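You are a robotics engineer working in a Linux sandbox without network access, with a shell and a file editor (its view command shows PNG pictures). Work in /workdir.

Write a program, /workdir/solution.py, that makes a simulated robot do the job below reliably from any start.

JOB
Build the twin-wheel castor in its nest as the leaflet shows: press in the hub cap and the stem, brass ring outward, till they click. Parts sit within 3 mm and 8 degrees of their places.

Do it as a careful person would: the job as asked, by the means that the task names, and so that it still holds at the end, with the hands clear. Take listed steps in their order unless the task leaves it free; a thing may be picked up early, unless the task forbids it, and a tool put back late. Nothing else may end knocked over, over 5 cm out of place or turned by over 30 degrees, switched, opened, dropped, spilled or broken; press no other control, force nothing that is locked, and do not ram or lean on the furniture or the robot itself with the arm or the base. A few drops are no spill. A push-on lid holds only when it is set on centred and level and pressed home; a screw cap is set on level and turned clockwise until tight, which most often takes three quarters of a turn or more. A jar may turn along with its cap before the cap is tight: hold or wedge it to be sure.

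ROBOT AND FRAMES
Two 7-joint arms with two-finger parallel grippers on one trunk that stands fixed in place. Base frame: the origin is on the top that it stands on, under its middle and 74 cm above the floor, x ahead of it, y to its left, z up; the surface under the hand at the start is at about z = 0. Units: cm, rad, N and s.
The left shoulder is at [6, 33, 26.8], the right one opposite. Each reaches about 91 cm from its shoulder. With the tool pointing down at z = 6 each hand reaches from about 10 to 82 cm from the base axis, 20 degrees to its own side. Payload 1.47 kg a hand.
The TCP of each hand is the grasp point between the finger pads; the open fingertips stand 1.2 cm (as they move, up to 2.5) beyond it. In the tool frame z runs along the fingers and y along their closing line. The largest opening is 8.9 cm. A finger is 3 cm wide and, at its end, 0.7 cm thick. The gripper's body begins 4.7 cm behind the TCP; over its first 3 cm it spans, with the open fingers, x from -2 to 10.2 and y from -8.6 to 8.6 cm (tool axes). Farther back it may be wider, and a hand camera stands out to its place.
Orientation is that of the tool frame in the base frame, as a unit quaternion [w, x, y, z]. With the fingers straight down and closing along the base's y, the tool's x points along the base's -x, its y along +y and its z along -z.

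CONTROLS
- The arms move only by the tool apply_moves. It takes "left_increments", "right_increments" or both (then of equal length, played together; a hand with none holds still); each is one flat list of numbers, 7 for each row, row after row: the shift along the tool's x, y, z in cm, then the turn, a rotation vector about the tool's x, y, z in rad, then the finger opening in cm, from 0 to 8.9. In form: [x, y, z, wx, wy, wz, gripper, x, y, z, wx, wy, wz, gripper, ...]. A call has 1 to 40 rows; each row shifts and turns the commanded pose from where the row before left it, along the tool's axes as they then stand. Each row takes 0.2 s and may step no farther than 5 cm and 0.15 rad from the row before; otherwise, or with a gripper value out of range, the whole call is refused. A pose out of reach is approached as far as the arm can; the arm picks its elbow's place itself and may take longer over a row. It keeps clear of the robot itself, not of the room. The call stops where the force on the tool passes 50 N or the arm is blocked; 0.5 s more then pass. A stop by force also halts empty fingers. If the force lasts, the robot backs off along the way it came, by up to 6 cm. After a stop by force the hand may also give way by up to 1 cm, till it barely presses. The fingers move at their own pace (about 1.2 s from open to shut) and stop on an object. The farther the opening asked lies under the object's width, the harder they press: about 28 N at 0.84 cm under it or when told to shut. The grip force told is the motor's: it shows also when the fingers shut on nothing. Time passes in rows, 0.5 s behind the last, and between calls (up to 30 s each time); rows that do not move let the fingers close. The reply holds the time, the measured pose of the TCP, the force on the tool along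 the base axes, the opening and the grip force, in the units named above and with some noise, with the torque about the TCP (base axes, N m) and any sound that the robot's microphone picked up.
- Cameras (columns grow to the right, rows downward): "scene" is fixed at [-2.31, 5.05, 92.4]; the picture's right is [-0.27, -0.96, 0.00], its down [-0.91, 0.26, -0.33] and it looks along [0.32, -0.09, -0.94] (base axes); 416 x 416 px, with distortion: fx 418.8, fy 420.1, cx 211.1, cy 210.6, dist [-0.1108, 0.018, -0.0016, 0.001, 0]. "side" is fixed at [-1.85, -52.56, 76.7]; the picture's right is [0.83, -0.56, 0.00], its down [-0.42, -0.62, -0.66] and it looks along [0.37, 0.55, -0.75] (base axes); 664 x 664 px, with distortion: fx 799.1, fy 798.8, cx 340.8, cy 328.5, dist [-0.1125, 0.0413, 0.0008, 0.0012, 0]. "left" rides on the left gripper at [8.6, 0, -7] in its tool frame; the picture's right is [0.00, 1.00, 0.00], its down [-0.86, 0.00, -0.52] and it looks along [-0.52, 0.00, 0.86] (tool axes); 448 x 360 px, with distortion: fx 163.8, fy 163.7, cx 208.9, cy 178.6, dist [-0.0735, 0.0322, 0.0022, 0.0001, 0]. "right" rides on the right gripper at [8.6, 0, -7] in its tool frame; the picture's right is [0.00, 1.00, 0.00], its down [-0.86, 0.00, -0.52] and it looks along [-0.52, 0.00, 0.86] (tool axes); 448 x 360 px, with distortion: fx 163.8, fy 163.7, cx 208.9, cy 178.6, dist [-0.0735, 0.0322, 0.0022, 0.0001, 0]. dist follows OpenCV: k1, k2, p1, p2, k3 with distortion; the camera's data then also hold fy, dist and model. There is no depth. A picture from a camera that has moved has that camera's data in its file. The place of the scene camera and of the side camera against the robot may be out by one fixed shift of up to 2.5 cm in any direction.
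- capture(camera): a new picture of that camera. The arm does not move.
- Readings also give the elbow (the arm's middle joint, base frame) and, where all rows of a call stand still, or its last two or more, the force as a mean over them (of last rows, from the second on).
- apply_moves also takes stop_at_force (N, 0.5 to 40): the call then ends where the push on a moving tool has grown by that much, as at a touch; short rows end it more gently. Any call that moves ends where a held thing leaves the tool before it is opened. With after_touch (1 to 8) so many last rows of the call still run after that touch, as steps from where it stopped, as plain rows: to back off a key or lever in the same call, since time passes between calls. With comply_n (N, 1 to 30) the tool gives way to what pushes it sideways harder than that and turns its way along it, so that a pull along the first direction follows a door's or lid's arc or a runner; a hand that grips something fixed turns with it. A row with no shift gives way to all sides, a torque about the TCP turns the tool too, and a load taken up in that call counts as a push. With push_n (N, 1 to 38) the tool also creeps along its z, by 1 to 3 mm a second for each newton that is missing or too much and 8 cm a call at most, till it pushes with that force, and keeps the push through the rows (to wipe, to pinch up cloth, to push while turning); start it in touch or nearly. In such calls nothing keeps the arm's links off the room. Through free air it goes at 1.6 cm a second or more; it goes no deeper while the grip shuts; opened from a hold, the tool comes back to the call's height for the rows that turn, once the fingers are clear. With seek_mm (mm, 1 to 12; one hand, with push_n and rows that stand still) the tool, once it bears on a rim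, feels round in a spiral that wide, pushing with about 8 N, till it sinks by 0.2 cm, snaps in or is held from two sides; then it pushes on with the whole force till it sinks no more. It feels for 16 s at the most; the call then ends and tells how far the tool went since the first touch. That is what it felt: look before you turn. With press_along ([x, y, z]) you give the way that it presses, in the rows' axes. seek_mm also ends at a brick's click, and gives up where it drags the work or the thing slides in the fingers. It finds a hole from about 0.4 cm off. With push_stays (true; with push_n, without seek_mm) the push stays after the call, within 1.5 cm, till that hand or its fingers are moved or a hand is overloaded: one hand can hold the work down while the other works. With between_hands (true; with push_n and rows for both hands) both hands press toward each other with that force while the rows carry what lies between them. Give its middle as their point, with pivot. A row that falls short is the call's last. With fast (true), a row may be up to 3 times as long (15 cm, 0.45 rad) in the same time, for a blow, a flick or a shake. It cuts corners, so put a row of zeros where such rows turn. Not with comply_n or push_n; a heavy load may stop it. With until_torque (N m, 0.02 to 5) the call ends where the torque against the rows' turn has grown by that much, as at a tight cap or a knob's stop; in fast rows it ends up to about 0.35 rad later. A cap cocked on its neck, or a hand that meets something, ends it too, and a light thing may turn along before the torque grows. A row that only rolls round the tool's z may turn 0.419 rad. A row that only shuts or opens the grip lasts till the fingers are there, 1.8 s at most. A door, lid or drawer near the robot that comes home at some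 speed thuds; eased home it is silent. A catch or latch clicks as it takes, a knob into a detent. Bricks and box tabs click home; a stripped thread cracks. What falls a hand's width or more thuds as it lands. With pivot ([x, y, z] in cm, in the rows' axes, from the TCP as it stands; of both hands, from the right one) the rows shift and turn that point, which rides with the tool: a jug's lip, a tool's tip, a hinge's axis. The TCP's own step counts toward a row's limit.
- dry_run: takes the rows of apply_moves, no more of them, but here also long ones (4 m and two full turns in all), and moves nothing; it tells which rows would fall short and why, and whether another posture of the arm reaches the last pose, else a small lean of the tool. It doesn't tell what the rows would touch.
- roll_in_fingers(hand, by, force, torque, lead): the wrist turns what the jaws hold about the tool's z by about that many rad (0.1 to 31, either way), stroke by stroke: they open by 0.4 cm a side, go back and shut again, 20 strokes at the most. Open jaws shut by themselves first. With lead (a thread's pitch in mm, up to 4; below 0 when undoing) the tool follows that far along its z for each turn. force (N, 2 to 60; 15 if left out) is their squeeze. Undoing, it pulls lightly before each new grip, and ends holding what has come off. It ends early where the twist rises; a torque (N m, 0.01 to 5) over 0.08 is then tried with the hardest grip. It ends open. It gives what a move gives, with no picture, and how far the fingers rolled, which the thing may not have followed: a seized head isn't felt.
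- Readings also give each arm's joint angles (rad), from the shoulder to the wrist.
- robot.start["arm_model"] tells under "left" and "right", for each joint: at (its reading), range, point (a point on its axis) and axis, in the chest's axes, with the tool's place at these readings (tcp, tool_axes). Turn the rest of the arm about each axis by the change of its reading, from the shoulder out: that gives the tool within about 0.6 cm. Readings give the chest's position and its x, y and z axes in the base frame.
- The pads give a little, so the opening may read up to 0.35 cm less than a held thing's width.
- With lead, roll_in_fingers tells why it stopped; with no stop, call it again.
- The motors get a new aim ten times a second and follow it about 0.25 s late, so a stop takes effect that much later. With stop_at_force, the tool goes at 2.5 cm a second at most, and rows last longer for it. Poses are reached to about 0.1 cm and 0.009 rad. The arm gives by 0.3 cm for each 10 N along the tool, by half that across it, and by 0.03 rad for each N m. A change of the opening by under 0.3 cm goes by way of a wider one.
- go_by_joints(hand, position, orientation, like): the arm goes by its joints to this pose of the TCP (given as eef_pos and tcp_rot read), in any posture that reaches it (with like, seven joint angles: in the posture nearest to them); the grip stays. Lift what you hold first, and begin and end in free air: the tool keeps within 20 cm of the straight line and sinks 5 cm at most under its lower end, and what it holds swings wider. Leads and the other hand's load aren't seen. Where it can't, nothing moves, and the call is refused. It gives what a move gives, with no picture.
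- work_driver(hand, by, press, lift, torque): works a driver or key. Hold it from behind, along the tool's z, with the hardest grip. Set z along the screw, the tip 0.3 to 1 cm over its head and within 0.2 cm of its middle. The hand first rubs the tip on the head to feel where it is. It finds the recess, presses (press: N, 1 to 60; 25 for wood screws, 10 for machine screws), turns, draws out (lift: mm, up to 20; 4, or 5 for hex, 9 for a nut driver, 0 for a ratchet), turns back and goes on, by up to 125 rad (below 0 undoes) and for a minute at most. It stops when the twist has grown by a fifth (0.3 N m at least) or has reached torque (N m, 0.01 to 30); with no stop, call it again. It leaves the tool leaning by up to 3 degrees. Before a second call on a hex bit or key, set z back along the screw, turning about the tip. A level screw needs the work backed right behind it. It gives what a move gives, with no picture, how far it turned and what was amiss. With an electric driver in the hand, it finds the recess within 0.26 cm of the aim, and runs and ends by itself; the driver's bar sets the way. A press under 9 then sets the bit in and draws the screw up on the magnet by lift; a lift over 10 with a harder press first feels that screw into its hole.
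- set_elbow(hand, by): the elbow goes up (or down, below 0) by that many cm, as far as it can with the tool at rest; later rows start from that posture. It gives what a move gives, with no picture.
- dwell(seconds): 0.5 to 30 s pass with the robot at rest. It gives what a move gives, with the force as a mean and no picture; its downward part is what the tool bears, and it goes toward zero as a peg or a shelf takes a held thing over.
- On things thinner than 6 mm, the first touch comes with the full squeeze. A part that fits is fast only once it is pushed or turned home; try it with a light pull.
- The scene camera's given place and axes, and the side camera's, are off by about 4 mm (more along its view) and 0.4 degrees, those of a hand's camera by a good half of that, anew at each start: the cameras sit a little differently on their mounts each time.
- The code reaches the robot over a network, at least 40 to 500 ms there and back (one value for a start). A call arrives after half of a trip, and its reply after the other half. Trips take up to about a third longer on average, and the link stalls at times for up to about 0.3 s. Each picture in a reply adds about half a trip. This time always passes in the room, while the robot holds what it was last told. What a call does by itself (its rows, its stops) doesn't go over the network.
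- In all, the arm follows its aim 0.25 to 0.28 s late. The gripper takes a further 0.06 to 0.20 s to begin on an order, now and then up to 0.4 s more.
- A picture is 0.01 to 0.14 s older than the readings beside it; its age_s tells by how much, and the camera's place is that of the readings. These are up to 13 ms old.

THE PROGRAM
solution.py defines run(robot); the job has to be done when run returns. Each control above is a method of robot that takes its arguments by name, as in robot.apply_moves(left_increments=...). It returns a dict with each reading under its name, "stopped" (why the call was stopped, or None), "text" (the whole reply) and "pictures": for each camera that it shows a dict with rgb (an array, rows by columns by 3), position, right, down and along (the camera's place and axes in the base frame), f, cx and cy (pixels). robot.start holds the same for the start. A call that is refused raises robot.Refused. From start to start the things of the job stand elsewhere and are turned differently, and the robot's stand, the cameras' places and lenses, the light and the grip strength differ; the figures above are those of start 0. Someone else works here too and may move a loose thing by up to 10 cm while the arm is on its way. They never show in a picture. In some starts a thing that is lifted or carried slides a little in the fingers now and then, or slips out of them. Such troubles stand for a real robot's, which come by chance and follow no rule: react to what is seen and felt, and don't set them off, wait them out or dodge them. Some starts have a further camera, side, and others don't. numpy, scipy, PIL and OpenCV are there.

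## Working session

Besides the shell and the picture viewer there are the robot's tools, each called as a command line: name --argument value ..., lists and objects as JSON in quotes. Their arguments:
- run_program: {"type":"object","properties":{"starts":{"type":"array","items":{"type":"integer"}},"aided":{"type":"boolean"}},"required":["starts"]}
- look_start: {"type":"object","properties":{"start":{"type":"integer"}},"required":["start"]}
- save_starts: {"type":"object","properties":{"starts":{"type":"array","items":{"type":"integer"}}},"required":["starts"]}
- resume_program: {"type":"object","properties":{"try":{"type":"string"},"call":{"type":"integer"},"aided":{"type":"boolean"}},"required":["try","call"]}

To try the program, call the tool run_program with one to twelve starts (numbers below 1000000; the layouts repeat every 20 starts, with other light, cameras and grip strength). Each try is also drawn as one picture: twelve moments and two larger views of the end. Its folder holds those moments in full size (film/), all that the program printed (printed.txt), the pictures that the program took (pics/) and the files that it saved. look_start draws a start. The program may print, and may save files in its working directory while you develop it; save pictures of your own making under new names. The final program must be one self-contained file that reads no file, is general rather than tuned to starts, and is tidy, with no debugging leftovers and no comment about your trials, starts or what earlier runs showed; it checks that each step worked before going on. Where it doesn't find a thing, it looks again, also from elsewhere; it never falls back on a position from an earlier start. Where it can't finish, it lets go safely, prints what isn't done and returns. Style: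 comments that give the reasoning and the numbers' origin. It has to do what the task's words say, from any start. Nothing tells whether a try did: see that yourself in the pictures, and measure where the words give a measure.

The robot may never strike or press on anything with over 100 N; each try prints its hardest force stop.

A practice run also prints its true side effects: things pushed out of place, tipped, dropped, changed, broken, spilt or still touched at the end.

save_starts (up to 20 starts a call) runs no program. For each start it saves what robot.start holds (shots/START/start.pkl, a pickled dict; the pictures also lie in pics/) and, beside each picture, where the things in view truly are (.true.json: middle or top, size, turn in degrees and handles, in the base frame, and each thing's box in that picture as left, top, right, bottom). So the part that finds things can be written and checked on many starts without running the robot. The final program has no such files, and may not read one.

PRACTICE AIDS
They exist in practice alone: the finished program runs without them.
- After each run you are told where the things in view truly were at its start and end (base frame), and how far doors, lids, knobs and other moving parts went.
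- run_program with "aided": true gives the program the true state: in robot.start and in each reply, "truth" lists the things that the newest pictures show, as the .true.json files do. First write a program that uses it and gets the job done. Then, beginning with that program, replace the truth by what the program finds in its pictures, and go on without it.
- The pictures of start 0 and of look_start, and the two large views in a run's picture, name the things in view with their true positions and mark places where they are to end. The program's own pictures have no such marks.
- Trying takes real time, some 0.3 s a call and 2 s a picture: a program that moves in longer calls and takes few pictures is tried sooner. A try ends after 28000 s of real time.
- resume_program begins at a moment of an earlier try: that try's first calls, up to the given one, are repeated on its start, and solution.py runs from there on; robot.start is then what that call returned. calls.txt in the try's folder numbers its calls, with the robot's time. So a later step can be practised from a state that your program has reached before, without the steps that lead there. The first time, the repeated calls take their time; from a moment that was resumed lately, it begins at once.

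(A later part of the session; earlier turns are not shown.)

```bash
cd /workdir; cat src/f_calib.py src/g_scene.py src/h_grasp.py
```

```text
# ---------------------------------------------------------------- calibration

def screw_in(view, point):
    """Pixel place of the dark cross of the screw near a point, or None."""
    span = np.arange(-24, 25) / 24                                   # 24 samples a cm
    grid = point + np.stack([*np.meshgrid(span, span, indexing="ij"), np.zeros((49, 49))], -1)
    pixels = view.project(grid)
    if not view.sees(pixels[12:-12, 12:-12]).all():
        return None
    light = sample(view.image, pixels) @ LIGHTER
    dark = (ndimage.gaussian_filter(light, 5) - ndimage.gaussian_filter(light, 2.2)) / light.mean()
    i, j = np.array(np.unravel_index(dark[14:-14, 14:-14].argmax(), (21, 21))) + 14
    if dark[i, j] < 0.01 or dark[i, j] < dark[i - 1:i + 2, j - 1:j + 2].max():
        return None
    steps = [0.5 * (a - c) / (a - 2 * b + c) for a, b, c in (dark[i - 1:i + 2, j], dark[i, j - 1:j + 2])]
    return view.project(grid[i, j] + np.r_[steps, 0] / 24)


def calibrate(views, nest):
    """Camera mount and nest pose that make the plate's screws agree in views from all sides.

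    Returns them with the number of screw sightings that agree within 0.6 pixel.
    """
    guesses = [locate(view, PLATE, nest(PLATE.middle), 1.5).pose for view in views]
    values = np.r_[np.zeros(6), nest.pos[:2], nest.yaw]
    for _ in range(2):
        sightings = [(view, screw, screw_in(view, guess(screw))) for view, guess in zip(views, guesses)
                     for screw in SCREWS]
        sightings = [sighting for sighting in sightings if sighting[2] is not None]
        if len(sightings) < 6:
            return values[:6], nest, 0

        def misses(trial):
            for view in views:
                view.remount(trial[:6])
            pose = Pose.flat(*trial[6:])
            return np.array([view.project(pose(screw)) - pixel for view, screw, pixel in sightings])

        def cost(trial, noise):
            miss = misses(trial).ravel() / noise
            return np.r_[np.sign(miss) * np.sqrt(4 * np.log1p(miss ** 2 / 4)), trial[:6] / MOUNT_SPREAD]

        for noise in (2.0, 0.5, 0.15):
            values = least_squares(cost, values, args=(noise,), method="lm").x
        errors = np.linalg.norm(misses(values), axis=1)
        guesses = [Pose.flat(*values[6:])] * len(views)
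    calibrate.errors = errors  #DEV
    return values[:6], guesses[0], int(np.sum(errors < 0.6))


MOUNT_SPREAD = np.array([0.25, 0.25, 0.3, 0.004, 0.004, 0.004])     # "a good half" of 4 mm and 0.4 degrees


# ------------------------------------------------------- what is on the table

# A step: the part, its seat in the nest's frame, the way it goes in, how far before its seat
# it first meets the work, how near to the seat it comes unpressed, and whether it clicks home.
Step = namedtuple("Step", "shape seat way entry slack clicks")

PIN_TIP = 0.75 + PIN_LENGTH


def from_above(shape, seat, entry, slack):
    return Step(shape, Pose((0, 0, seat)), -UP, entry - seat, slack, shape is CAP)


# The leaflet's order.  The heights follow from the parts' thicknesses and were confirmed by touch.
STEPS = [from_above(PIN, 0.75, PLATE_TOP, 0.2),
         from_above(WHEEL, 1.22, PIN_TIP, 0.3),
         from_above(FORK, 2.73, PIN_TIP, 0.3),
         from_above(WHEEL, 4.52, PIN_TIP, 0.3),
         from_above(CAP, 6.1, PIN_TIP, 0.3),
         Step(STEM, Pose((SOCKET_X, SOCKET_Y - COLLAR_HALF, 3.63 - STEM_AXIS)), np.array([0.0, 1.0, 0.0]),
              STEM_HALF - COLLAR_HALF, 0.7, True)]

# The robot's own arm bases, and the foot, bracket and pole of its trunk.
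ROBOT = [column(6, y, radius, top) for y in (33, -33) for radius, top in ((6.6, 2), (5.4, 30))]
ROBOT += [column(0, 0, 5.2, 7), patch(-8, 8, -2.8, 2.8, 11.8, 0.6), column(0, 0, 2, 30)]


class Scene:
    """The nest, the leaflet, how many steps are done, and the loose parts as last seen."""

    def __init__(self, nest, leaflet):
        self.nest, self.leaflet = nest, leaflet_points(leaflet)
        self.done, self.loose = 0, []

    @property
    def plate(self):
        return self.nest(solid(PLATE.outline[0], PLATE_TOP))

    def over_plate(self, points):
        """Which points are over the plate, but for its rim and its pocket."""
        local = self.nest.inv(points)[..., :2]
        return np.all(abs(local - PLATE_MIDDLE) < PLATE_HALF - 0.3, axis=-1) & (np.linalg.norm(local, axis=-1) > 1.4)

    def built(self):
        return [(self.nest @ step.seat)(step.shape.body) for step in STEPS[:self.done]]

    def hidden(self):
        """Convex things in whose outline no loose part is looked for."""
        things = ROBOT + [np.vstack([self.leaflet, self.leaflet * [1, 1, 0]])] + self.built()
        return things + [self.nest(block(*POST)), self.nest(block(*CRADLE))]

    def obstacles(self, but=None):
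        return np.vstack(ROBOT + [self.leaflet, self.nest(PLATE.body)] + self.built()
                         + [part.body for part in self.loose if part is not but])

    def update(self, view):
        """Takes in what a picture shows and returns it; a far look doesn't overrule a near one."""
        found = [part for part in find_parts(view, self.hidden() + [self.plate]) if self.may_lie(*part.middle)]
        fresh = list(found)
        for old in list(self.loose):
            same = [new for new in fresh if new.overlaps(old)]
            nearer = view.scale(old.middle) > 0.8 * min(old.scale, 8.0)
            in_sight = view.sees(view.project(old.body)).mean() > 0.9
            if same and not nearer and np.linalg.norm(same[0].middle - old.middle) < 1.0:
                fresh.remove(same[0])
            elif same or (nearer and in_sight):
                self.loose.remove(old)
        self.loose += fresh
        return found

    def may_lie(self, x, y, z):
        """Where a part's middle can be: on the table before the robot, and higher up only on the nest."""
        on_nest = np.hypot(x - self.nest.pos[0], y - self.nest.pos[1]) < 10
        return (abs(x - 29) < 27) & (abs(y - 2) < 48) & ((z < 3.2) | on_nest)

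    def lies_flat(self, part):
        """Whether a part found by any_pose lies right way up on the table.

        That finds a squat part's tilt only to 0.5 rad, but one that is propped up has its middle higher.
        """
        low = part.middle[2] < part.shape.middle[2] + 0.3
        return part.tilt[0] < 0.6 and low and not self.over_plate(part.body).any()

    def forget(self, part):
        self.loose = [other for other in self.loose if not other.overlaps(part)]

    def sightings(self, shape):
        """The sightings of a shape, the most convincing first."""
        return sorted((part for part in self.loose if part.shape is shape), key=lambda part: -part.quality)

    def later_parts(self):
        """The sightings that account for the parts of the steps after the present one."""
        later = [step.shape for step in STEPS[self.done + 1:]]
        return [part for shape in set(later) for part in self.sightings(shape)[:later.count(shape)]]

    def free_spots(self, near):
        """Places on the open table, not far from a point and with most room round them first."""
        spots = patch(16, 46, -36, 38, 0.0, 3.0)
        # Nearer to its shoulder, an arm is folded too far to take a part from every side.
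        spots = spots[np.hypot(spots[:, 0] - 6, abs(spots[:, 1]) - 33) > 25]
        room = cKDTree(self.obstacles()[:, :2]).query(spots[:, :2])[0]
        merit = np.minimum(room, 10) - 0.1 * np.linalg.norm(spots - near, axis=1)
        return [spots[k] for k in np.argsort(-merit) if room[k] > 6 and np.linalg.norm((spots[k] - near)[:2]) > 6]


# ------------------------------------------------------------------- grasping

PAD_DEPTH = 0.45                                 # a grip's point lies this far behind the fingertips
ALL_LEANS = (0.0, -0.35, 0.35, -0.7, 0.7)        # for parts in tight places
LEAST_LEAN, MOST_LEAN = -0.6, 1.35               # beyond these the camera or the hand's back meets the table

# A way to take a part: the arm, the tool's pose, the opening on the way down and the Grip.
Plan = namedtuple("Plan", "arm tool opening grip")


def plans(scene, arms, part, grips, leans=(0.0, -0.35), lifts=(0.0,)):
    """Ways to take a part that keep the hand off everything else, best first.

    The grips are in the base frame.  Room round the fingers counts for a way; a lean other than the first,
    an off-centre or shallow hold, a long reach, a last joint near its stop and setbacks count against it.
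    """
    obstacles = scene.obstacles(but=part)
    obstacles = obstacles[np.linalg.norm(obstacles - part.middle, axis=1) < 24]
    ranked = []
    for grip in grips:
        yaws = np.radians(np.arange(0, 360, 15)) if grip.headings is None else set(grip.headings)
        for yaw, lean, shift, lift in product(yaws, leans, {0, grip.play, -grip.play}, lifts):
            tool = tool_pose(0, 0, 0, yaw, lean)
            tool = tool.moved(grip.at - tool([shift, 0, finger_reach(grip.width) - PAD_DEPTH]))
            lift = max(lift, 0.12 - height_of(tool, hand_boxes(grip.width)))
            if lift > max(*lifts, 0.3):
                continue
            tool = tool.moved(lift * UP)
            for slack in (1.0, 0.6, 0.35):
                opening = min(grip.width + 2 * slack, WIDEST)
                room = clearance(tool, hand_boxes(opening, grip.width), obstacles)
                for arm in arms:
                    roll = abs(arm.swing_to(tool)[1])
                    suits = grip.headings is None or grip.headings[arm.sign < 0] == yaw
                    if room > 0.15 and roll < 2.9 and suits and arm.has_room(tool):
                        merit = (min(room, 1.2) + slack - 3 * abs(lean - leans[0]) - 0.7 * abs(shift) - 3 * lift - arm.setbacks
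                                 - 0.03 * np.linalg.norm(part.middle[:2] - arm.shoulder) - 0.03 * roll ** 3)
                        ranked.append((merit, (arm.side, round(yaw / 0.7), lean), Plan(arm, tool, opening, grip)))
    # Of ways that the arm would reach alike, only the best is kept.
    best = {}
    for _, likeness, plan in sorted(ranked, key=lambda entry: -entry[0]):
        best.setdefault(likeness, plan)
    return list(best.values())


def placed(part, grip):
    """A grip of a part that lies flat, in the base frame."""
    headings = grip.headings and tuple(part.pose.yaw + heading for heading in grip.headings)
    return grip._replace(at=part.pose(grip.at), headings=headings)


def rough_grips(part, yaws):
    """Grips round the middle of a part in any pose, or along the pin's shank."""
    grips = []
    for yaw in yaws:
        across = np.array([-np.sin(yaw), np.cos(yaw), 0.0])
        if part.shape is PIN:
            grips += [Grip(part.pose([0, 0, z]), 2 * PIN_RADIUS, (yaw, yaw), 1.0) for z in (4.6, 3.0)]
        else:
            extent = (part.body - part.middle) @ across
            grips.append(Grip(part.middle + across * (extent.max() + extent.min()) / 2, np.ptp(extent), (yaw, yaw), 1.0))
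    return grips


class Hold:
    """A part in the fingers: its pose in the tool frame."""

    def __init__(self, arm, part):
        self.arm, self.shape, self.width = arm, part.shape, arm.width
        self.pose = arm.tool.inv @ part.pose
        self.reference = None

    def measure(self, grip):
        """Refines the pose of a part just taken by its proper grip, and notes how it looks there."""
        arm, view, before = self.arm, self.arm.look(), self.place
        # The pads centre a part and square it up with the tool; a round one simply counts as squared.
        yaw = arm.tool.yaw - arm.sign * np.pi / 2
        seen = locate(view, self.shape, before(self.shape.middle), 0.5, yaws=[yaw])
        if self.shape is STEM and brassiness(view, seen.pose)[0] < 0:
            raise Trouble("the stem's brass ring isn't at the end in the fingers")
        # Along the pads, the look from above and this one err to opposite sides.
        pose = arm.tool.inv @ Pose.flat(*(seen.pose.pos + before.pos)[:2] / 2, yaw)
        self.pose = pose.moved([0, -pose(grip.at)[1], 0])
        self.reference = self.sag_in(view, [0.0])[0]
        note("took", self.shape.name, arm.side, "yaw", round(np.degrees(arm.tool.yaw)), "lean", round(arm.tool.lean, 2), "open", round(arm.opening, 1), "x", self.pose.pos[0].round(2), "near-far", ((seen.pose.pos - before.pos) @ arm.tool.rot)[:2].round(2), "q", round(seen.quality, 2), "w", self.width)  #DEV

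    def tool_for(self, place):
        return place @ self.pose.inv

    @property
    def place(self):
        return self.arm.tool @ self.pose

    @property
    def boxes(self):
        """The hand's boxes and one round the part."""
        x, y, z = self.pose(self.shape.body).T
        return np.vstack([hand_boxes(self.width), (x.min(), x.max(), 0, abs(y).max(), z.max())])

    @property
    def lost(self):
        return self.arm.width < 0.25

    def check(self):
        if abs(self.arm.width - self.width) > 0.3:
            self.arm.grip(0)                     # the fingers may still be closing
        if self.lost:
            raise Astray(f"the {self.shape.name} slipped out of the fingers")

    def sag_in(self, view, guesses):
        """How far the part has slid down between the pads, and how well that explains the picture."""
        fits = [fit(view, self.shape, lambda sag: (view.tool @ self.pose).moved(-sag[0] * UP), [guess], [0.5])
                for guess in guesses]
        sag, agreement = max(fits, key=lambda result: result[1])
        return sag[0], agreement

    def sits_square(self):
        """Looks at the part again and allows for a slide; False if it has tipped or hangs by its edge."""
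        sag, agreement = self.sag_in(self.arm.look(), np.arange(0, 1.3, 0.3))
        self.check()
        sag -= self.reference
        true_hold(self, "sag", round(sag, 2), round(agreement, 2), "w", self.arm.width)  #DEV
        square = agreement > 0.4 and sag < 0.6
        if square and sag > 0.15:                # less is within what a new background does to the fit
            self.pose = self.pose.moved(-sag * UP @ self.arm.tool.rot)
        return square
```

```bash
cd /workdir; sed -n 1,260p src/i_job.py
```

```text
# -------------------------------------------------------------------- the job

HOVER = 11.0                                     # the fingertips then pass 1.3 cm over the finished castor
HIGH = 30.0                                      # they then pass over the leaflet
PARKED_JOINTS = [-0.1, -1.0, -0.6, 2.5, -0.5, 1.6, -1.9]         # elbow up and back, alike for both arms
ATTEMPTS = 8                                     # at one step
CARRY = 3.0                                      # a part clears the others, and doesn't fall far if it slips


class Job:
    def __init__(self, robot):
        self.arms = [Arm(robot, "left"), Arm(robot, "right")]
        self.scene = None
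        self.working = None                      # the arm that is out over the table
        self.hold = None

    # ---- getting about

    def use(self, arm):
        """Gives an arm the table to itself."""
        if self.working not in (None, arm):
            self.park(self.working)
        self.working = arm

    def park(self, arm):
        """Takes an empty hand out to its side, and the arm back to a posture far from its joints' stops."""
        goal = tool_pose(22, 52 * arm.sign, HIGH, arm.sign * np.pi / 2)
        path = self.route(arm, goal)
        if path:
            arm.move(*path)
        if arm.miss(goal)[0] > 1.0:
            arm.move(arm.tool.at_height(HIGH))
        # A move by joints may sink by 5 cm and stray by 20, so it has to begin high up.
        amiss = arm.miss(goal)[0] > 1.0 or np.abs(np.subtract(arm.joints, PARKED_JOINTS)).max() > 0.6
        if amiss and arm.tool.pos[2] > HIGH - 5:
            arm.go_by_joints(goal, PARKED_JOINTS)
        if arm.miss(goal)[0] > 3.0:
            raise Trouble(f"the {arm.side} hand can't be drawn back")
        self.working = None

    def limber(self):
        """Parks the working arm, which mends its posture, if that has drifted too far."""
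        if self.working and self.working.twisted:
            self.park(self.working)

    def nearest_arm(self, spot):
        return min(self.arms, key=lambda arm: np.linalg.norm(arm.shoulder - spot[:2]))

    def route(self, arm, goal, floor=lambda pose: HOVER, then=()):
        """Poses up, across and down to a goal, at least floor(pose) high and 1 cm clear of everything.

        None if the arm can't follow them, or can't go on through the poses `then`.
        """
        self.use(arm)
        boxes = self.hold.boxes if self.hold else hand_boxes(max(arm.opening, arm.width), min(arm.opening, arm.width))
        obstacles = self.scene.obstacles()

        def least_height(pose):
            z = max(floor(pose), pose.pos[2] + 1.0 - height_of(pose, boxes))
            while z < HIGH and clearance(pose.at_height(z), boxes, obstacles) < 1.0:
                z += 1.0
            return z

        def path_by(detour):
            poses = arm.across(goal, detour)
            heights = np.array([least_height(pose) for pose in poses])
            heights[[0, -1]] = np.maximum(heights[[0, -1]], (arm.tool.pos[2], goal.pos[2]))
            # Neighbouring poses count too, and the path goes up and down only once.
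            heights = ndimage.maximum_filter1d(heights, 3)
            heights = np.minimum(np.maximum.accumulate(heights), np.maximum.accumulate(heights[::-1])[::-1])
            return [pose.at_height(z) for pose, z in zip(poses, heights)] + [goal]

        # A detour is worth a few cm of height.
        paths = sorted(map(path_by, (None, 0.0, 1.0)), key=lambda path: max(pose.pos[2] for pose in path) + 0.4 * len(path))
        return next((path for path in paths if arm.manages(path + list(then))), None)

    def follow(self, arm, path):
        if path:
            arm.move(*path)
        arrived = path and not arm.stopped and arm.miss(path[-1])[0] < 1.0
        if self.hold:
            self.hold.check()
        if not arrived:
            arm.setbacks += 1
            raise Trouble(f"the {arm.side} hand can't get where it has to go")

    def travel(self, arm, goal):
        self.follow(arm, self.route(arm, goal))

    def rise(self, arm):
        arm.move(arm.tool.at_height(max(HOVER + 1, arm.tool.pos[2])))

    # ---- looking

    def views_from(self, arm, poses):
        """Pictures from those of the poses that the hand can take up."""
        arm.opening, obstacles = WIDEST, self.scene.obstacles()
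        for pose in poses:
            self.limber()
            path = clearance(pose, hand_boxes(WIDEST), obstacles) > 0.8 and self.route(arm, pose)
            if path:
                self.follow(arm, path)
                yield arm.look()

    def views_round(self, spot, sides):
        """A close picture of a spot for each turn of the hand, from further off where there's no room above it."""
        arm = self.nearest_arm(spot)
        inward = unit(np.array([30, 8 * arm.sign]) - spot[:2])
        for side in sides:
            places = [spot[:2] + off * inward for off in (0, 4, 8, 12)]
            yield from islice(self.views_from(arm, [tool_pose(*place, max(HOVER + 1, spot[2] + 8),
                                                              arm.easy_heading(place) + side) for place in places]), 1)

    def survey(self):
        """Finds the nest, the leaflet and the parts from above the leaflet's top."""
        for x, y, yaw in ((27, 19, 0.0), (20, 12, 0.0), (30, 24, 0.5), (30, 14, 1.2)):
            for arm in self.arms[::-1]:
                arm.opening, goal = 2.0, tool_pose(x, 2 + y * arm.sign, HIGH - 1, yaw * arm.sign)
                arm.move(*[pose.at_height(max(HIGH, pose.pos[2])) for pose in arm.across(goal)], goal)
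            views = [arm.look() for arm in self.arms]
            nest = max(filter(None, map(find_nest, views)), key=lambda sighting: sighting.quality, default=None)
            leaflet = nest and nest.quality > LEAST_QUALITY[PLATE] and find_leaflet(views, nest.pose)
            if leaflet:
                break
        else:
            raise Trouble("the nest and the leaflet aren't to be found")
        self.scene = Scene(nest.pose, leaflet)
        for view in views:
            self.scene.update(view)
        self.park(self.arms[0])
        self.arms = [arm for arm in self.arms[::-1] if self.calibrate(arm)]
        if not self.arms:
            raise Trouble("the screws of the nest's plate can't be made out")

    def calibrate(self, arm):
        """Looks at the plate from four sides and two heights; tells whether the views agree."""
        for first in (0.35, 0.0, 0.7):
            middle = self.scene.nest(PLATE.middle)[:2]
            poses = [tool_pose(*middle, z, arm.sign * (first + quarter * np.pi / 2))
                     for quarter, z in ((0, 17), (0, 10), (1, 10), (2, 17), (2, 10), (3, 10))]
            mount, nest, agreeing = calibrate(list(self.views_from(arm, poses)), self.scene.nest)
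            note("calibrated", arm.side, nest.pos[:2].round(2), round(nest.yaw, 4), agreeing)  #DEV
            if agreeing >= 10:
                arm.mount, arm.nest, self.scene.nest = mount, nest, nest
                return True
        return False

    def inspect(self, shape, spot):
        """The pose of a part that may lie any way up, from four looks round a spot."""
        views = list(self.views_round(spot, (-2.2, -0.75, 0.75, 2.2)))
        if len(views) < 2:
            return None
        # A round part may have rolled on a little.
        near = [seen for seen in colour_spots(views, shape, self.scene) if np.linalg.norm((seen - spot)[:2]) < 6]
        part = any_pose(views, shape, min(near, key=lambda seen: np.linalg.norm(seen - spot), default=spot), self.scene)
        true_stray(part, len(views))  #DEV
        # Wheel and fork have one colour; a poor fit of the one may be the other.
        other = {WHEEL: FORK, FORK: WHEEL}.get(shape)
        if other and 0.2 < part.quality < 0.55 and any_pose(views, other, part.middle, self.scene).cover > part.cover:
            return None
        return part if part.quality > 0.2 and self.scene.may_lie(*part.middle) else None

    def search(self, shape):
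        """Looks for a part from one place after another, on the table and on the nest."""
        x, y = self.scene.nest.pos[:2]
        # A place: x, y, z, and how far the hand is turned from its easy heading.
        for places in ([(x, y, 20, -1.5), (x, y, 20, 1.5), (28, y + 16, HIGH, 0), (28, y - 16, HIGH, 0)],
                       [(30, 32, HIGH, 1.5), (38, 20, HIGH, -1.5), (38, -14, HIGH, 1.5), (30, -30, HIGH, -1.5)],
                       [(x, y, 14, -2.4), (x, y, 14, 0), (x, y, 14, 2.4), (20, 0, 22, 0)]):
            views = []
            for arm in sorted(self.arms, key=lambda arm: arm is not self.working):
                views += self.views_from(arm, [tool_pose(*place, arm.easy_heading(place) + side)
                                               for *place, side in places if self.nearest_arm(place) is arm])
            for view in views:
                self.scene.update(view)
            later = self.scene.later_parts()
            spots = [part.middle for part in self.scene.sightings(shape) if part not in later][:1]
            spots += colour_spots(views, shape, self.scene) if views else []
            note("spots", np.round(spots, 1).tolist())  #DEV
            for _ in range(min(len(spots), 3)):
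                part = spots and self.inspect(shape, spots[0])
                if part:
                    return part
                spots = [spot for spot in spots if np.linalg.norm((spot - spots[0])[:2]) > 4]
        raise Astray(f"the {shape.name} isn't to be found")

    # ---- taking a part and setting it down

    def reachable(self, candidates):
        """The first of some plans that its arm can carry out."""
        for plan in candidates[:15]:
            plan.arm.opening = plan.opening
            if self.route(plan.arm, plan.tool.moved(3.0 * UP), then=[plan.tool, plan.tool.moved(9.0 * UP)]):
                return plan
        return None

    def take(self, part, plan, tolerance):
        arm, above = plan.arm, plan.tool.moved(3.0 * UP)
        arm.opening = plan.opening
        self.travel(arm, above)
        arm.grip(plan.opening)
        arm.settle(above, 0.12)
        self.scene.forget(part)
        arm.move(plan.tool, step=0.3, guard=5)
        if not arm.stopped:
            arm.settle(plan.tool, 0.1)
        elif arm.miss(plan.tool)[0] > 0.4:       # any nearer, it is the table that a fingertip has touched
            raise Trouble(f"the fingers met something beside the {part.shape.name}")
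        arm.grip(0)
        if arm.width < 0.5 or abs(arm.width - plan.grip.width) > tolerance:
            raise Trouble(f"the fingers shut at {arm.width} cm, not on the {part.shape.name}")
        self.hold = Hold(arm, part)

    def let_go(self, by=1.2):
        arm, self.hold = self.hold.arm, None
        arm.grip(arm.width + by)
        self.rise(arm)

    def lifted(self, height):
        """The floor for a route that keeps the held part's lowest point at a height."""
        return lambda pose: pose.pos[2] + height - pose(self.hold.pose(self.hold.shape.body))[:, 2].min()

    def set_down(self, pitch=0.0, turned=None):
        """Sets the held part on a free spot of the table, pitched by that much, and returns the spot.

        For a part that is still to be righted, `turned` is the tool's heading less the one needed for that.
        """
        stays_fallen, turned = turned is not None, turned or 0.0
        hold, arm = self.hold, self.hold.arm
        obstacles = self.scene.obstacles()
        sides = sorted((0, 0.6, -0.6, 1.2, -1.2, 1.9, -1.9, 2.5, -2.5), key=lambda side: abs(wrap(side - turned)))

        def ways():
            for spot, side in product(self.scene.free_spots(hold.place.pos), sides[:7]):
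                tool = tool_pose(0, 0, 0, arm.easy_heading(spot) + side, arm.tool.lean + pitch)
                tool = tool.moved(spot - (tool @ hold.pose)(hold.shape.middle))
                tool = tool.at_height(self.lifted(-0.3)(tool))
                tool = tool.moved(max(0.15 - height_of(tool, hand_boxes(hold.width)), 0) * UP)
                upright = tool_pose(*tool.pos[:2], HOVER + 3, tool.yaw)
                righting = tool_pose(*spot[:2], 3.0, tool.yaw - turned, LEAST_LEAN if stays_fallen else 0.0)
                # The wrist's links, 25 cm behind the TCP, reach out 12 cm.
                if (np.linalg.norm(spot[:2] - arm.shoulder) < 55 and arm.has_room(tool)
                        and np.linalg.norm(obstacles - tool([0, 0, -25]), axis=1).min() > 13
                        and min(clearance(pose, hand_boxes(WIDEST), obstacles) for pose in (tool, upright, righting)) > 1.0):
                    yield spot, tool, upright

        for spot, tool, upright in islice(ways(), 30):
            path = self.route(arm, tool.moved(CARRY * UP), self.lifted(CARRY), then=[tool, tool.at_height(HOVER + 1), upright])
            if path:
                break
        else:
            raise Trouble(f"there is no room to set the {hold.shape.name} down")
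        self.follow(arm, path)
        arm.move(tool, step=0.15, guard=3)
        note("set down", spot.round(), "lean", round(arm.tool.lean, 2), "z", arm.tool.pos[2], "low", hold.place(hold.shape.body)[:, 2].min().round(2), bool(arm.stopped))  #DEV
        self.let_go(by=3.0)
        arm.move(upright)
        return spot + hold.shape.middle[2] * UP
```

```bash
cd /workdir; sed -n 260,500p src/i_job.py; cat dev/rec.py
```

```text
        return spot + hold.shape.middle[2] * UP

    def move_away(self, part, plan, pitch=0.0, turned=None):
        """Lifts a part out of wherever it lies and sets it on the open table."""
        note("move away", part.shape.name, plan.arm.side, "lean", round(plan.tool.lean, 2), "pitch", round(pitch, 2), "w", round(plan.grip.width, 1))  #DEV
        self.take(part, plan, tolerance=WIDEST)
        arm = plan.arm
        arm.move(arm.tool.moved(2.0 * UP), step=0.3, guard=6)
        if arm.stopped and not self.hold.lost:
            self.let_go()
            raise Astray(f"the {part.shape.name} is caught on something")
        return self.set_down(pitch, turned)

    def turn_up(self, part):
        """Pitches a fallen part towards its right way up, or else moves it to where there is room for that."""
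        shape, (tilt, heading) = part.shape, part.tilt
        any_way = heading + np.radians(np.arange(0, 360, 30))
        # A pin topples from a small tilt; the other parts fall back flat from 50 degrees.
        if tilt > (0.25 if shape is PIN else 0.9):
            # The cap would stay on its rim even after the largest pitch, so it is set on it gently.
            pitch = min(tilt - 0.1, np.pi / 2 if shape is CAP else MOST_LEAN - LEAST_LEAN)
            yaws = any_way if shape is STEM or (tilt > ON_ITS_BACK and shape is not FORK) else [heading]
            leans = [lean for lean in LEAST_LEAN + np.array([0, 0.15, 0.3]) if lean + pitch < MOST_LEAN + 0.01]
            plan = self.reachable(plans(self.scene, self.arms, part, rough_grips(part, yaws), leans))
            if plan:
                return self.move_away(part, plan, pitch)
        for yaws in ([heading, heading + np.pi], any_way):
            plan = self.reachable(plans(self.scene, self.arms, part, rough_grips(part, yaws), ALL_LEANS, (0, 0.25, 0.5)))
            if plan:
                return self.move_away(part, plan, turned=plan.tool.yaw - heading)
        raise Astray(f"there is no room to take the fallen {shape.name}")

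    def retrieve(self, shape):
        """Finds a part that has fallen or is missing, and leaves it right way up on the table."""
        part = self.search(shape)
        for _ in range(6):
            later = self.scene.later_parts()
            self.scene.loose = [other for other in self.scene.loose if other in later or
                                (other.shape is not shape and not other.overlaps(part))] + [part]
            self.limber()
            if self.scene.lies_flat(part):
                return part
            part = self.inspect(shape, self.turn_up(part)) or self.search(shape)
        raise Astray(f"the {shape.name} won't lie right way up")

    def make_room(self, part):
        """Moves a part that can't be taken by its proper grip, or else one of its neighbours."""
        for other in sorted(self.scene.loose, key=lambda other: np.linalg.norm(other.middle - part.middle)):
            if np.linalg.norm(other.middle - part.middle) < 9:
                grips = [placed(other, grip) for grip in [other.shape.grip] + other.shape.spare_grips]
                plan = self.reachable(plans(self.scene, self.arms, other, grips, ALL_LEANS, (0, 0.25)))
                if plan:
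                    self.move_away(other, plan)
                    break
        raise Trouble(f"there was no room to take the {part.shape.name}")

    def fetch(self, part):
        """Looks at a part from just above and takes it by its proper grip."""
        shape = part.shape

        def proper(arms):
            return self.reachable(plans(self.scene, arms, part, [placed(part, shape.grip)]))

        plan = proper(self.arms)
        if plan:
            self.travel(plan.arm, plan.tool.at_height(HOVER))
            view = plan.arm.look()
        else:
            view = next(self.views_round(part.middle, (1.5, -1.5, 0)), None)
        self.scene.forget(part)
        seen = view and [new for new in self.scene.update(view) if new.shape is shape and new.overlaps(part)]
        if not seen:
            raise Trouble(f"the {shape.name} isn't where it was seen")
        part = seen[0]
        self.take(part, proper([self.working]) or proper(self.arms) or self.make_room(part), tolerance=0.3)
        self.hold.measure(shape.grip)

    # ---- putting it in

    def bring(self, step, place, strict):
        """Carries the held part low over the table, then up and over the work."""
        hold, arm = self.hold, self.hold.arm

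        def near(pose):
            return np.linalg.norm(((pose @ hold.pose).pos - arm.nest.pos)[:2]) < 9

        def floor(pose):
            return self.lifted(PIN_TIP + 1.6 if near(pose) and step.shape not in (PIN, STEM) else CARRY)(pose)

        if step.shape not in (PIN, STEM):
            # A flat part that has slid would hang low enough to knock the pin over.
            path = self.route(arm, hold.tool_for(place), floor)
            self.follow(arm, path and path[:max(1, [near(pose) for pose in path].index(True))])
            if not hold.sits_square() and strict:
                raise Astray(f"the {step.shape.name} has slid in the fingers")
        self.follow(arm, self.route(arm, hold.tool_for(place), floor))

    def insert(self, step, strict):
        """Moves the held part in till it rests on its seat or is ready to be pressed home.

        The joints move in steps of about 0.1 cm at the tool, more than the pocket and the cradle
        allow.  So a part that lands on a rim is lifted off it and tried again a little aside.
        """
        hold, arm = self.hold, self.hold.arm
        across = np.array([(1.0, 0.0, 0.0), np.cross(step.way, (1.0, 0.0, 0.0))])

        def at(short, aside=(0, 0)):
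            return arm.nest @ step.seat.moved(aside @ across - short * step.way)

        outside = at(step.entry + 1.3)
        self.bring(step, outside.moved(1.5 * UP) if step.shape in (PIN, STEM) else outside, strict)
        arm.move(hold.tool_for(outside), hold.tool_for(at(step.entry + 0.35)), step=0.3, guard=3)
        if not arm.stopped:
            arm.settle(hold.tool_for(at(step.entry + 0.35)), 0.07)
        for hop in range(1, 11):
            aside = 0.05 * np.sqrt(hop - 1) * np.array([np.cos(2.4 * hop), np.sin(2.4 * hop)])
            if hop > 1:
                arm.move(hold.tool_for(at(short + 0.25, aside)), step=0.3)
            arm.move(hold.tool_for(at(0.5 if step.shape is STEM else -0.3, aside)), step=0.1, guard=3)
            note("hop", hop - 1, ((arm.nest.inv @ hold.place).pos - step.seat.pos).round(2), arm.force, bool(arm.stopped))  #DEV
            hold.check()
            short = (step.seat.pos - (arm.nest.inv @ hold.place).pos) @ step.way
            if short < step.slack:
                return
        # A part that has slid down in the fingers is home this early too; the next check tells.
        if short > 1.2:
            arm.move(hold.tool_for(at(max(short, step.entry) + 1.3)), step=0.3)
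            raise Astray(f"the {step.shape.name} stopped {short:.1f} cm short of its seat")

    def press(self, step):
        """Pushes on in small steps till the part clicks, which takes about 10 N; then takes the load off."""
        arm = self.hold.arm
        way, start = arm.nest.rot @ step.way, arm.tool
        for _ in range(16):
            arm.play([[*(0.06 * way) @ arm.tool.rot, 0, 0, 0, arm.opening]] * 2)
            push = -arm.force @ way
            if "snap" in arm.text: note("snap at", round(push, 1), ((arm.nest.inv @ self.hold.place).pos).round(2))  #DEV
            if push > (12 if arm.clicked else 25) or arm.stopped:
                break
        if not arm.clicked:
            arm.move(start.moved(-(step.entry + 1.0) * way), step=0.3)
            raise Astray(f"the {step.shape.name} didn't click")
        # The arm gives by 0.03 cm for each N.
        arm.play([[*(-0.03 * max(push, 0) * way) @ arm.tool.rot, 0, 0, 0, arm.opening]])
        arm.aim = arm.tool

    def seated(self, step):
        """Whether a picture from above the nest shows the step's part at its seat."""
        arm = self.working if self.working in self.arms else self.arms[0]
        seat = arm.nest @ step.seat
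        poses = [tool_pose(*seat.pos[:2], HOVER + 1, arm.sign * (np.pi / 2 + side)) for side in (0.0, 1.2, -1.2)]
        for view in self.views_from(arm, poses):
            off, agreement = fit(view, step.shape, lambda off: seat.moved([*off, 0]), (0, 0), (0.3, 0.3))
            note("seated", step.shape.name, off.round(2), round(agreement, 2))  #DEV
            if agreement > 0.4 and np.linalg.norm(off) < 0.2:
                return True
        return False

    def build(self, step, part, strict):
        self.fetch(part)
        self.hold.arm.clicked = False
        self.insert(step, strict)
        if step.clicks:
            self.press(step)
        self.let_go()
        if not step.clicks and not self.seated(step):
            raise Astray(f"the {step.shape.name} isn't in its seat")

    # ---- step by step

    def empty_hand(self):
        """Sets down what the hand still holds, draws it back and looks at what lies about it."""
        if self.hold and not self.hold.lost:
            self.set_down()
        self.hold, arm = None, self.working
        if arm:
            arm.grip(max(arm.width + 0.6, 2.0))
            self.rise(arm)
            self.scene.update(arm.look())

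    def do(self, number, astray=False):
        """Carries out a step, with fresh attempts after each trouble; tells whether it is done."""
        step, scene = STEPS[number], self.scene
        for arm in self.arms:
            arm.setbacks = 0
        for attempt in range(ATTEMPTS):
            scene.done = number
            try:
                if attempt:
                    self.empty_hand()
                self.limber()
                if astray and not step.clicks and self.seated(step):
                    break
                known = [] if astray else scene.sightings(step.shape)
                part = known[0] if known else self.retrieve(step.shape)
                # A falling part may have upset the one before it.
                if astray and number and not STEPS[number - 1].clicks and not self.seated(STEPS[number - 1]):
                    if not self.do(number - 1, astray=True):
                        return False
                self.build(step, part, strict=attempt < 3)
                break
            except Trouble as trouble:
                print(f"Step {number + 1}: {trouble}.")
                note("TROUBLE", trouble)  #DEV
                astray = isinstance(trouble, Astray) or attempt >= 3
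        else:
            return False
        scene.done = number + 1
        return True

    def withdraw(self):
        """Leaves the hands empty and clear of the work."""
        try:
            if self.hold:
                self.empty_hand()
        except Trouble:
            if self.hold:
                arm = self.hold.arm
                arm.move(arm.tool.at_height(self.lifted(0.0)(arm.tool)), step=0.3, guard=3)
                self.let_go()
        if self.working:
            self.park(self.working)


def run(robot):
    job = Job(robot)
    try:
        job.survey()
        for number in range(len(STEPS)):
            tag(STEPS[number].shape.name)  #DEV
            if not job.do(number):
                break
    except (Trouble, robot.Refused) as trouble:
        print(f"Stopped: {trouble}.")
    try:
        job.withdraw()
    except (Trouble, robot.Refused) as trouble:
        print(f"While drawing back: {trouble}.")
    missing = [step.shape.name for step in STEPS[job.scene.done if job.scene else 0:]]
    print(f"Not put in: {', '.join(missing)}." if missing else "The castor is built.")

# ---- dev only: records every call
import pickle as _pk, traceback as _tb
class Recorder:
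    def __init__(s, robot):
        s._r = robot; s.start = robot.start; s.Refused = robot.Refused; s.n = 0
        s.f = open('log.txt', 'w'); s.truth = robot.start.get('truth'); s.views = []; s.last = robot.start; s.tag = ''; s.side = 'left'
    def note(s, *a):
        s.f.write('# ' + ' '.join(str(x) for x in a) + '\n'); s.f.flush()
    def __getattr__(s, name):
        fn = getattr(s._r, name)
        def call(**kw):
            r = fn(**kw); s.n += 1
            if r.get('truth'): s.truth = r['truth']
            side = 'left' if 'left_increments' in kw else 'right' if 'right_increments' in kw else kw.get('camera', kw.get('hand', getattr(s, 'side', 'left')))
            s.side = side
            opts = {k[:7]: v for k, v in kw.items() if 'increments' not in k and k not in ('seconds','camera')}
            inc = kw.get(side + '_increments')
            line = f"{s.n} {name[:5]} {side[0]} {opts if opts else ''}"
            if inc is not None:
                a = np.array(inc).reshape(-1, 7); line += f" {len(a)}r d{a[:, :3].sum(0).round(2).tolist()} g{a[-1, 6]:.1f}"
            if side + '_eef_pos' in r:
                s.last = r
                w, x, y, z = r[side + '_tcp_rot']; R = Rotation.from_quat([x, y, z, w]).as_matrix()
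                line += f" t{r['time_s']} p{r[side + '_eef_pos']} yaw{np.degrees(Pose(rot=R).yaw):.1f} z{R[:2, 2].round(3).tolist()} F{r.get(side + '_mean force', r[side + '_wrist_force'])} T{r[side + '_wrist_torque']} w{r[side + '_width']} f{r[side + '_finger_force']} j{np.round(r[side + '_joint angles'], 1).tolist()}"
            known = ('eef_pos', 'tcp_rot', 'wrist_', 'width', 'finger_force', 'joint angles', 'elbow', 'chest', 'time_s', 'mean force', 'joints allow', 'stops so far', 'stopped in row')
            extra = [l for l in r['text'].split('\n') if l.strip() and not any(k in l.split(':')[0] for k in known)]
            if name == 'capture':
                s.views.append(dict(n=s.n, side=side, pic=r['pictures'][side], reading={k: v for k, v in s.last.items() if k not in ('pictures', 'truth', 'text', 'arm_model')}, truth=r.get('truth'), tag=getattr(s, 'tag', '')))
                extra = [f'view {len(s.views) - 1}']
            s.f.write(line + (f" STOP {r['stopped'].split(':',1)[-1][:60]}" if r['stopped'] else '') + (' | ' + ' | '.join(extra) if extra else '') + '\n'); s.f.flush()
            return r
        return call
    def save(s, **more):
        _pk.dump(dict(views=s.views, **more), open('views.pkl', 'wb'))
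```

run_program --starts '[20,21,22,23,24,25,26,27,28,29,30,31]' --aided false

```text
start 20: the program ran to its end; ended at 427 s after 279 calls; force stops 0; side effects: none; picture: runs/034_start20/film.png
truly, at the start (base frame, cm): axle pin middle [21.0, 4.9, 3.0], turned -33.0 degrees; tyred wheel middle [34.5, 5.7, 0.8], turned 59.0 degrees; tyred wheel middle [35.1, -17.9, 0.8], turned 167.0 degrees; castor fork middle [32.5, 16.7, 0.9], turned 112.0 degrees; hub cap middle [30.0, -29.6, 0.6], turned 143.0 degrees; castor stem middle [28.6, -24.1, 0.7], turned 3.0 degrees; leaflet middle [60.0, 1.8, 13.3], turned -85.0 degrees
truly, at the end (base frame, cm): axle pin middle [33.0, -2.9, 3.7], turned -57.0 degrees; tyred wheel middle [33.0, -2.9, 2.0], turned 62.0 degrees; tyred wheel middle [33.0, -2.9, 5.3], turned -132.0 degrees; castor fork middle [33.5, -4.1, 3.6], turned 97.0 degrees; hub cap middle [33.0, -2.9, 6.7], turned -79.0 degrees; castor stem middle [34.7, -7.6, 3.6], turned -1.0 degrees
The castor is built.

start 21: the program ran to its end; ended at 467 s after 272 calls; force stops 0; side effects: none; picture: runs/034_start21/film.png
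truly, at the start (base frame, cm): axle pin middle [18.2, 15.8, 3.0], turned 61.0 degrees; tyred wheel middle [42.4, 27.2, 0.8], turned 153.0 degrees; tyred wheel middle [24.2, -8.8, 0.8], turned -25.0 degrees; castor fork middle [33.0, 38.6, 0.9], turned 87.0 degrees; hub cap middle [31.5, 20.7, 0.6], turned -150.0 degrees; castor stem middle [33.9, -6.4, 0.7], turned -12.0 degrees; leaflet middle [58.7, 13.0, 13.3], turned -92.0 degrees
truly, at the end (base frame, cm): axle pin middle [33.0, 12.1, 3.7], turned 11.0 degrees; tyred wheel middle [33.0, 12.1, 2.0], turned 108.0 degrees; tyred wheel middle [33.0, 12.1, 5.3], turned -11.0 degrees; castor fork middle [33.5, 10.9, 3.6], turned 86.0 degrees; hub cap middle [33.0, 12.1, 6.7], turned -151.0 degrees; castor stem middle [34.8, 7.4, 3.6], turned 1.0 degrees
Step 1: the axle pin slipped out of the fingers.
The castor is built.

start 22: the program ran to its end; ended at 442 s after 292 calls; force stops 0; side effects: none; picture: runs/034_start22/film.png
truly, at the start (base frame, cm): axle pin middle [16.7, 4.3, 3.0], turned 138.0 degrees; tyred wheel middle [33.8, 18.2, 0.8], turned 133.0 degrees; tyred wheel middle [10.5, -9.8, 0.8], turned -178.0 degrees; castor fork middle [17.0, 17.7, 0.9], turned 117.0 degrees; hub cap middle [21.6, -13.7, 0.6], turned 59.0 degrees; castor stem middle [10.0, -18.5, 0.7], turned -33.0 degrees; leaflet middle [49.8, -8.5, 13.3], turned -87.0 degrees
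truly, at the end (base frame, cm): axle pin middle [22.9, -2.9, 3.7], turned 101.0 degrees; tyred wheel middle [22.9, -2.9, 2.0], turned 37.0 degrees; tyred wheel middle [22.9, -3.0, 5.3], turned -168.0 degrees; castor fork middle [23.4, -4.1, 3.6], turned 98.0 degrees; hub cap middle [22.9, -2.9, 6.7], turned 68.0 degrees; castor stem middle [24.7, -7.6, 3.6], turned 1.0 degrees
Step 6: there was no room to take the stem.
The castor is built.

start 23: the program ran to its end; ended at 439 s after 295 calls; force stops 0; side effects: none; picture: runs/034_start23/film.png
truly, at the start (base frame, cm): axle pin middle [20.7, 18.7, 3.0], turned 61.0 degrees; tyred wheel middle [41.0, 4.7, 0.8], turned 147.0 degrees; tyred wheel middle [21.5, 6.8, 0.8], turned -139.0 degrees; castor fork middle [38.7, 22.2, 0.9], turned 74.0 degrees; hub cap middle [38.9, -16.0, 0.6], turned 51.0 degrees; castor stem middle [37.4, -6.3, 0.7], turned -43.0 degrees; leaflet middle [56.3, 11.9, 13.3], turned -91.0 degrees
truly, at the end (base frame, cm): axle pin middle [32.9, 2.1, 3.7], turned 45.0 degrees; tyred wheel middle [32.9, 2.1, 5.3], turned 56.0 degrees; tyred wheel middle [32.9, 2.1, 2.0], turned -170.0 degrees; castor fork middle [33.4, 0.9, 3.6], turned 98.0 degrees; hub cap middle [32.9, 2.1, 6.7], turned 109.0 degrees; castor stem middle [34.7, -2.6, 3.6], turned 0.0 degrees
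Step 6: there was no room to take the stem.
The castor is built.

start 24: the program ran to its end; ended at 405 s after 266 calls; force stops 0; side effects: none; picture: runs/034_start24/film.png
truly, at the start (base frame, cm): axle pin middle [21.1, -4.3, 3.0], turned 140.0 degrees; tyred wheel middle [19.8, 11.4, 0.8], turned -20.0 degrees; tyred wheel middle [38.6, 11.8, 0.8], turned 124.0 degrees; castor fork middle [31.9, 27.9, 0.9], turned 109.0 degrees; hub cap middle [22.1, -24.2, 0.6], turned -29.0 degrees; castor stem middle [26.9, -17.0, 0.7], turned 22.0 degrees; leaflet middle [55.0, -1.4, 13.3], turned -85.0 degrees
truly, at the end (base frame, cm): axle pin middle [33.0, 2.1, 3.7], turned 168.0 degrees; tyred wheel middle [33.0, 2.1, 2.0], turned -35.0 degrees; tyred wheel middle [33.0, 2.1, 5.3], turned 169.0 degrees; castor fork middle [33.5, 0.9, 3.6], turned 98.0 degrees; hub cap middle [33.0, 2.1, 6.7], turned -45.0 degrees; castor stem middle [34.8, -2.6, 3.6], turned 0.0 degrees
The castor is built.

start 25: the program ran to its end; ended at 458 s after 297 calls; force stops 0; side effects: none; picture: runs/034_start25/film.png
truly, at the start (base frame, cm): axle pin middle [41.7, 11.9, 3.0], turned -123.0 degrees; tyred wheel middle [20.4, 18.6, 0.8], turned -86.0 degrees; tyred wheel middle [32.6, -33.6, 0.8], turned -11.0 degrees; castor fork middle [34.5, 21.0, 0.9], turned 95.0 degrees; hub cap middle [42.4, -12.9, 0.6], turned 178.0 degrees; castor stem middle [23.3, -18.0, 0.7], turned -20.0 degrees; leaflet middle [55.6, 8.0, 13.3], turned -90.0 degrees
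truly, at the end (base frame, cm): axle pin middle [33.0, -2.9, 3.7], turned -170.0 degrees; tyred wheel middle [33.0, -2.9, 5.3], turned -147.0 degrees; tyred wheel middle [32.9, -2.9, 2.0], turned 78.0 degrees; castor fork middle [33.4, -4.1, 3.6], turned 96.0 degrees; hub cap middle [33.0, -2.9, 6.7], turned 102.0 degrees; castor stem middle [34.7, -7.6, 3.6], turned 0.0 degrees
Step 4: the fingers shut at 0.0 cm, not on the wheel.
The castor is built.

start 26: the program ran to its end; ended at 418 s after 277 calls; force stops 0; side effects: none; picture: runs/034_start26/film.png
truly, at the start (base frame, cm): axle pin middle [19.3, 11.6, 3.0], turned -122.0 degrees; tyred wheel middle [25.8, 15.5, 0.8], turned -2.0 degrees; tyred wheel middle [23.3, -4.6, 0.8], turned -89.0 degrees; castor fork middle [24.6, 30.6, 0.9], turned 110.0 degrees; hub cap middle [36.5, 3.8, 0.6], turned -60.0 degrees; castor stem middle [35.5, -4.5, 0.7], turned 24.0 degrees; leaflet middle [58.0, 7.6, 13.3], turned -78.0 degrees
truly, at the end (base frame, cm): axle pin middle [33.0, 12.1, 3.7], turned -146.0 degrees; tyred wheel middle [33.0, 12.1, 2.0], turned -101.0 degrees; tyred wheel middle [33.0, 12.0, 5.3], turned -75.0 degrees; castor fork middle [33.5, 10.9, 3.6], turned 100.0 degrees; hub cap middle [33.0, 12.1, 6.7], turned -60.0 degrees; castor stem middle [34.9, 7.5, 3.6], turned 1.0 degrees
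The castor is built.

start 27: the program ran to its end; ended at 434 s after 293 calls; force stops 0; side effects: none; picture: runs/034_start27/film.png
truly, at the start (base frame, cm): axle pin middle [18.6, 10.9, 3.0], turned 27.0 degrees; tyred wheel middle [23.6, 17.8, 0.8], turned 47.0 degrees; tyred wheel middle [22.2, -14.4, 0.8], turned 36.0 degrees; castor fork middle [19.2, 31.0, 0.9], turned 111.0 degrees; hub cap middle [11.6, 11.9, 0.6], turned -65.0 degrees; castor stem middle [27.6, -2.2, 0.7], turned 1.0 degrees; leaflet middle [50.0, -3.0, 13.3], turned -72.0 degrees; armrest sleeve middle [41.4, 97.5, 8.1], turned -87.0 degrees; swivel disc middle [29.9, 97.8, 0.4], turned -87.0 degrees
truly, at the end (base frame, cm): axle pin middle [27.9, 7.1, 3.7], turned 27.0 degrees; tyred wheel middle [28.0, 7.1, 2.0], turned 31.0 degrees; tyred wheel middle [27.9, 7.1, 5.3], turned 79.0 degrees; castor fork middle [28.4, 5.9, 3.6], turned 97.0 degrees; hub cap middle [27.9, 7.1, 6.7], turned -97.0 degrees; castor stem middle [29.7, 2.4, 3.6], turned 0.0 degrees
Step 3: there was no room to take the fork.
The castor is built.

start 28: the program ran to its end; ended at 420 s after 286 calls; force stops 0; side effects: none; picture: runs/034_start28/film.png
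truly, at the start (base frame, cm): axle pin middle [36.2, 10.8, 3.0], turned -118.0 degrees; tyred wheel middle [26.1, -7.6, 0.8], turned 25.0 degrees; tyred wheel middle [26.7, -17.8, 0.8], turned -83.0 degrees; castor fork middle [36.6, 21.6, 0.9], turned 135.0 degrees; hub cap middle [18.8, 0.0, 0.6], turned 49.0 degrees; castor stem middle [33.9, -9.9, 0.7], turned -2.0 degrees; leaflet middle [56.8, -4.5, 13.3], turned -88.0 degrees
truly, at the end (base frame, cm): axle pin middle [33.0, 2.1, 3.7], turned -168.0 degrees; tyred wheel middle [33.0, 2.0, 2.0], turned 67.0 degrees; tyred wheel middle [33.0, 2.0, 5.3], turned -34.0 degrees; castor fork middle [33.5, 0.9, 3.6], turned 101.0 degrees; hub cap middle [33.0, 2.1, 6.7], turned 16.0 degrees; castor stem middle [34.8, -2.5, 3.6], turned 1.0 degrees
The castor is built.

start 29: the program ran to its end; ended at 493 s after 250 calls; force stops 0; side effects: none; picture: runs/034_start29/film.png
truly, at the start (base frame, cm): axle pin middle [23.7, 5.3, 3.0], turned -81.0 degrees; tyred wheel middle [19.0, 19.9, 0.8], turned 21.0 degrees; tyred wheel middle [25.2, -3.0, 0.8], turned -131.0 degrees; castor fork middle [28.5, 22.3, 0.9], turned 135.0 degrees; hub cap middle [35.4, -26.3, 0.6], turned 81.0 degrees; castor stem middle [25.8, -15.3, 0.7], turned -32.0 degrees; leaflet middle [53.6, -2.4, 13.3], turned -74.0 degrees
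truly, at the end (base frame, cm): axle pin middle [33.0, 2.1, 3.7], turned -126.0 degrees; tyred wheel middle [33.0, 2.0, 5.3], turned 19.0 degrees; tyred wheel middle [33.0, 2.1, 2.0], turned -57.0 degrees; castor fork middle [33.4, 0.9, 3.6], turned 98.0 degrees; hub cap middle [33.0, 2.1, 6.7], turned 156.0 degrees; castor stem middle [34.7, -2.6, 3.6], turned 0.0 degrees
The castor is built.

start 30: the program ran to its end; ended at 398 s after 289 calls; force stops 0; side effects: none; picture: runs/034_start30/film.png
truly, at the start (base frame, cm): axle pin middle [40.7, 9.2, 3.0], turned 161.0 degrees; tyred wheel middle [42.8, -4.3, 0.8], turned -80.0 degrees; tyred wheel middle [15.8, -7.3, 0.8], turned -128.0 degrees; castor fork middle [29.5, 15.2, 0.9], turned 156.0 degrees; hub cap middle [41.7, -14.0, 0.6], turned 4.0 degrees; castor stem middle [32.8, -23.8, 0.7], turned -9.0 degrees; leaflet middle [59.7, -5.7, 13.3], turned -91.0 degrees
truly, at the end (base frame, cm): axle pin middle [32.9, -7.9, 3.7], turned 101.0 degrees; tyred wheel middle [32.9, -7.9, 5.3], turned -18.0 degrees; tyred wheel middle [32.9, -7.9, 2.0], turned -126.0 degrees; castor fork middle [33.4, -9.1, 3.6], turned 100.0 degrees; hub cap middle [32.9, -7.9, 6.7], turned 94.0 degrees; castor stem middle [34.7, -12.6, 3.6], turned 1.0 degrees
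The castor is built.

start 31: the program ran to its end; ended at 384 s after 262 calls; force stops 0; side effects: none; picture: runs/034_start31/film.png
truly, at the start (base frame, cm): axle pin middle [36.3, 22.2, 3.0], turned -164.0 degrees; tyred wheel middle [13.9, 7.7, 0.8], turned -115.0 degrees; tyred wheel middle [21.4, -29.6, 0.8], turned -90.0 degrees; castor fork middle [28.6, 12.4, 0.9], turned 79.0 degrees; hub cap middle [19.1, -10.3, 0.6], turned -63.0 degrees; castor stem middle [31.7, -7.4, 0.7], turned -38.0 degrees; leaflet middle [51.5, 8.7, 13.3], turned -91.0 degrees
truly, at the end (base frame, cm): axle pin middle [27.9, 2.1, 3.7], turned 149.0 degrees; tyred wheel middle [27.9, 2.1, 2.0], turned -130.0 degrees; tyred wheel middle [27.9, 2.1, 5.3], turned -56.0 degrees; castor fork middle [28.4, 0.9, 3.6], turned 100.0 degrees; hub cap middle [27.9, 2.1, 6.7], turned -36.0 degrees; castor stem middle [29.8, -2.6, 3.6], turned 1.0 degrees
The castor is built.
```

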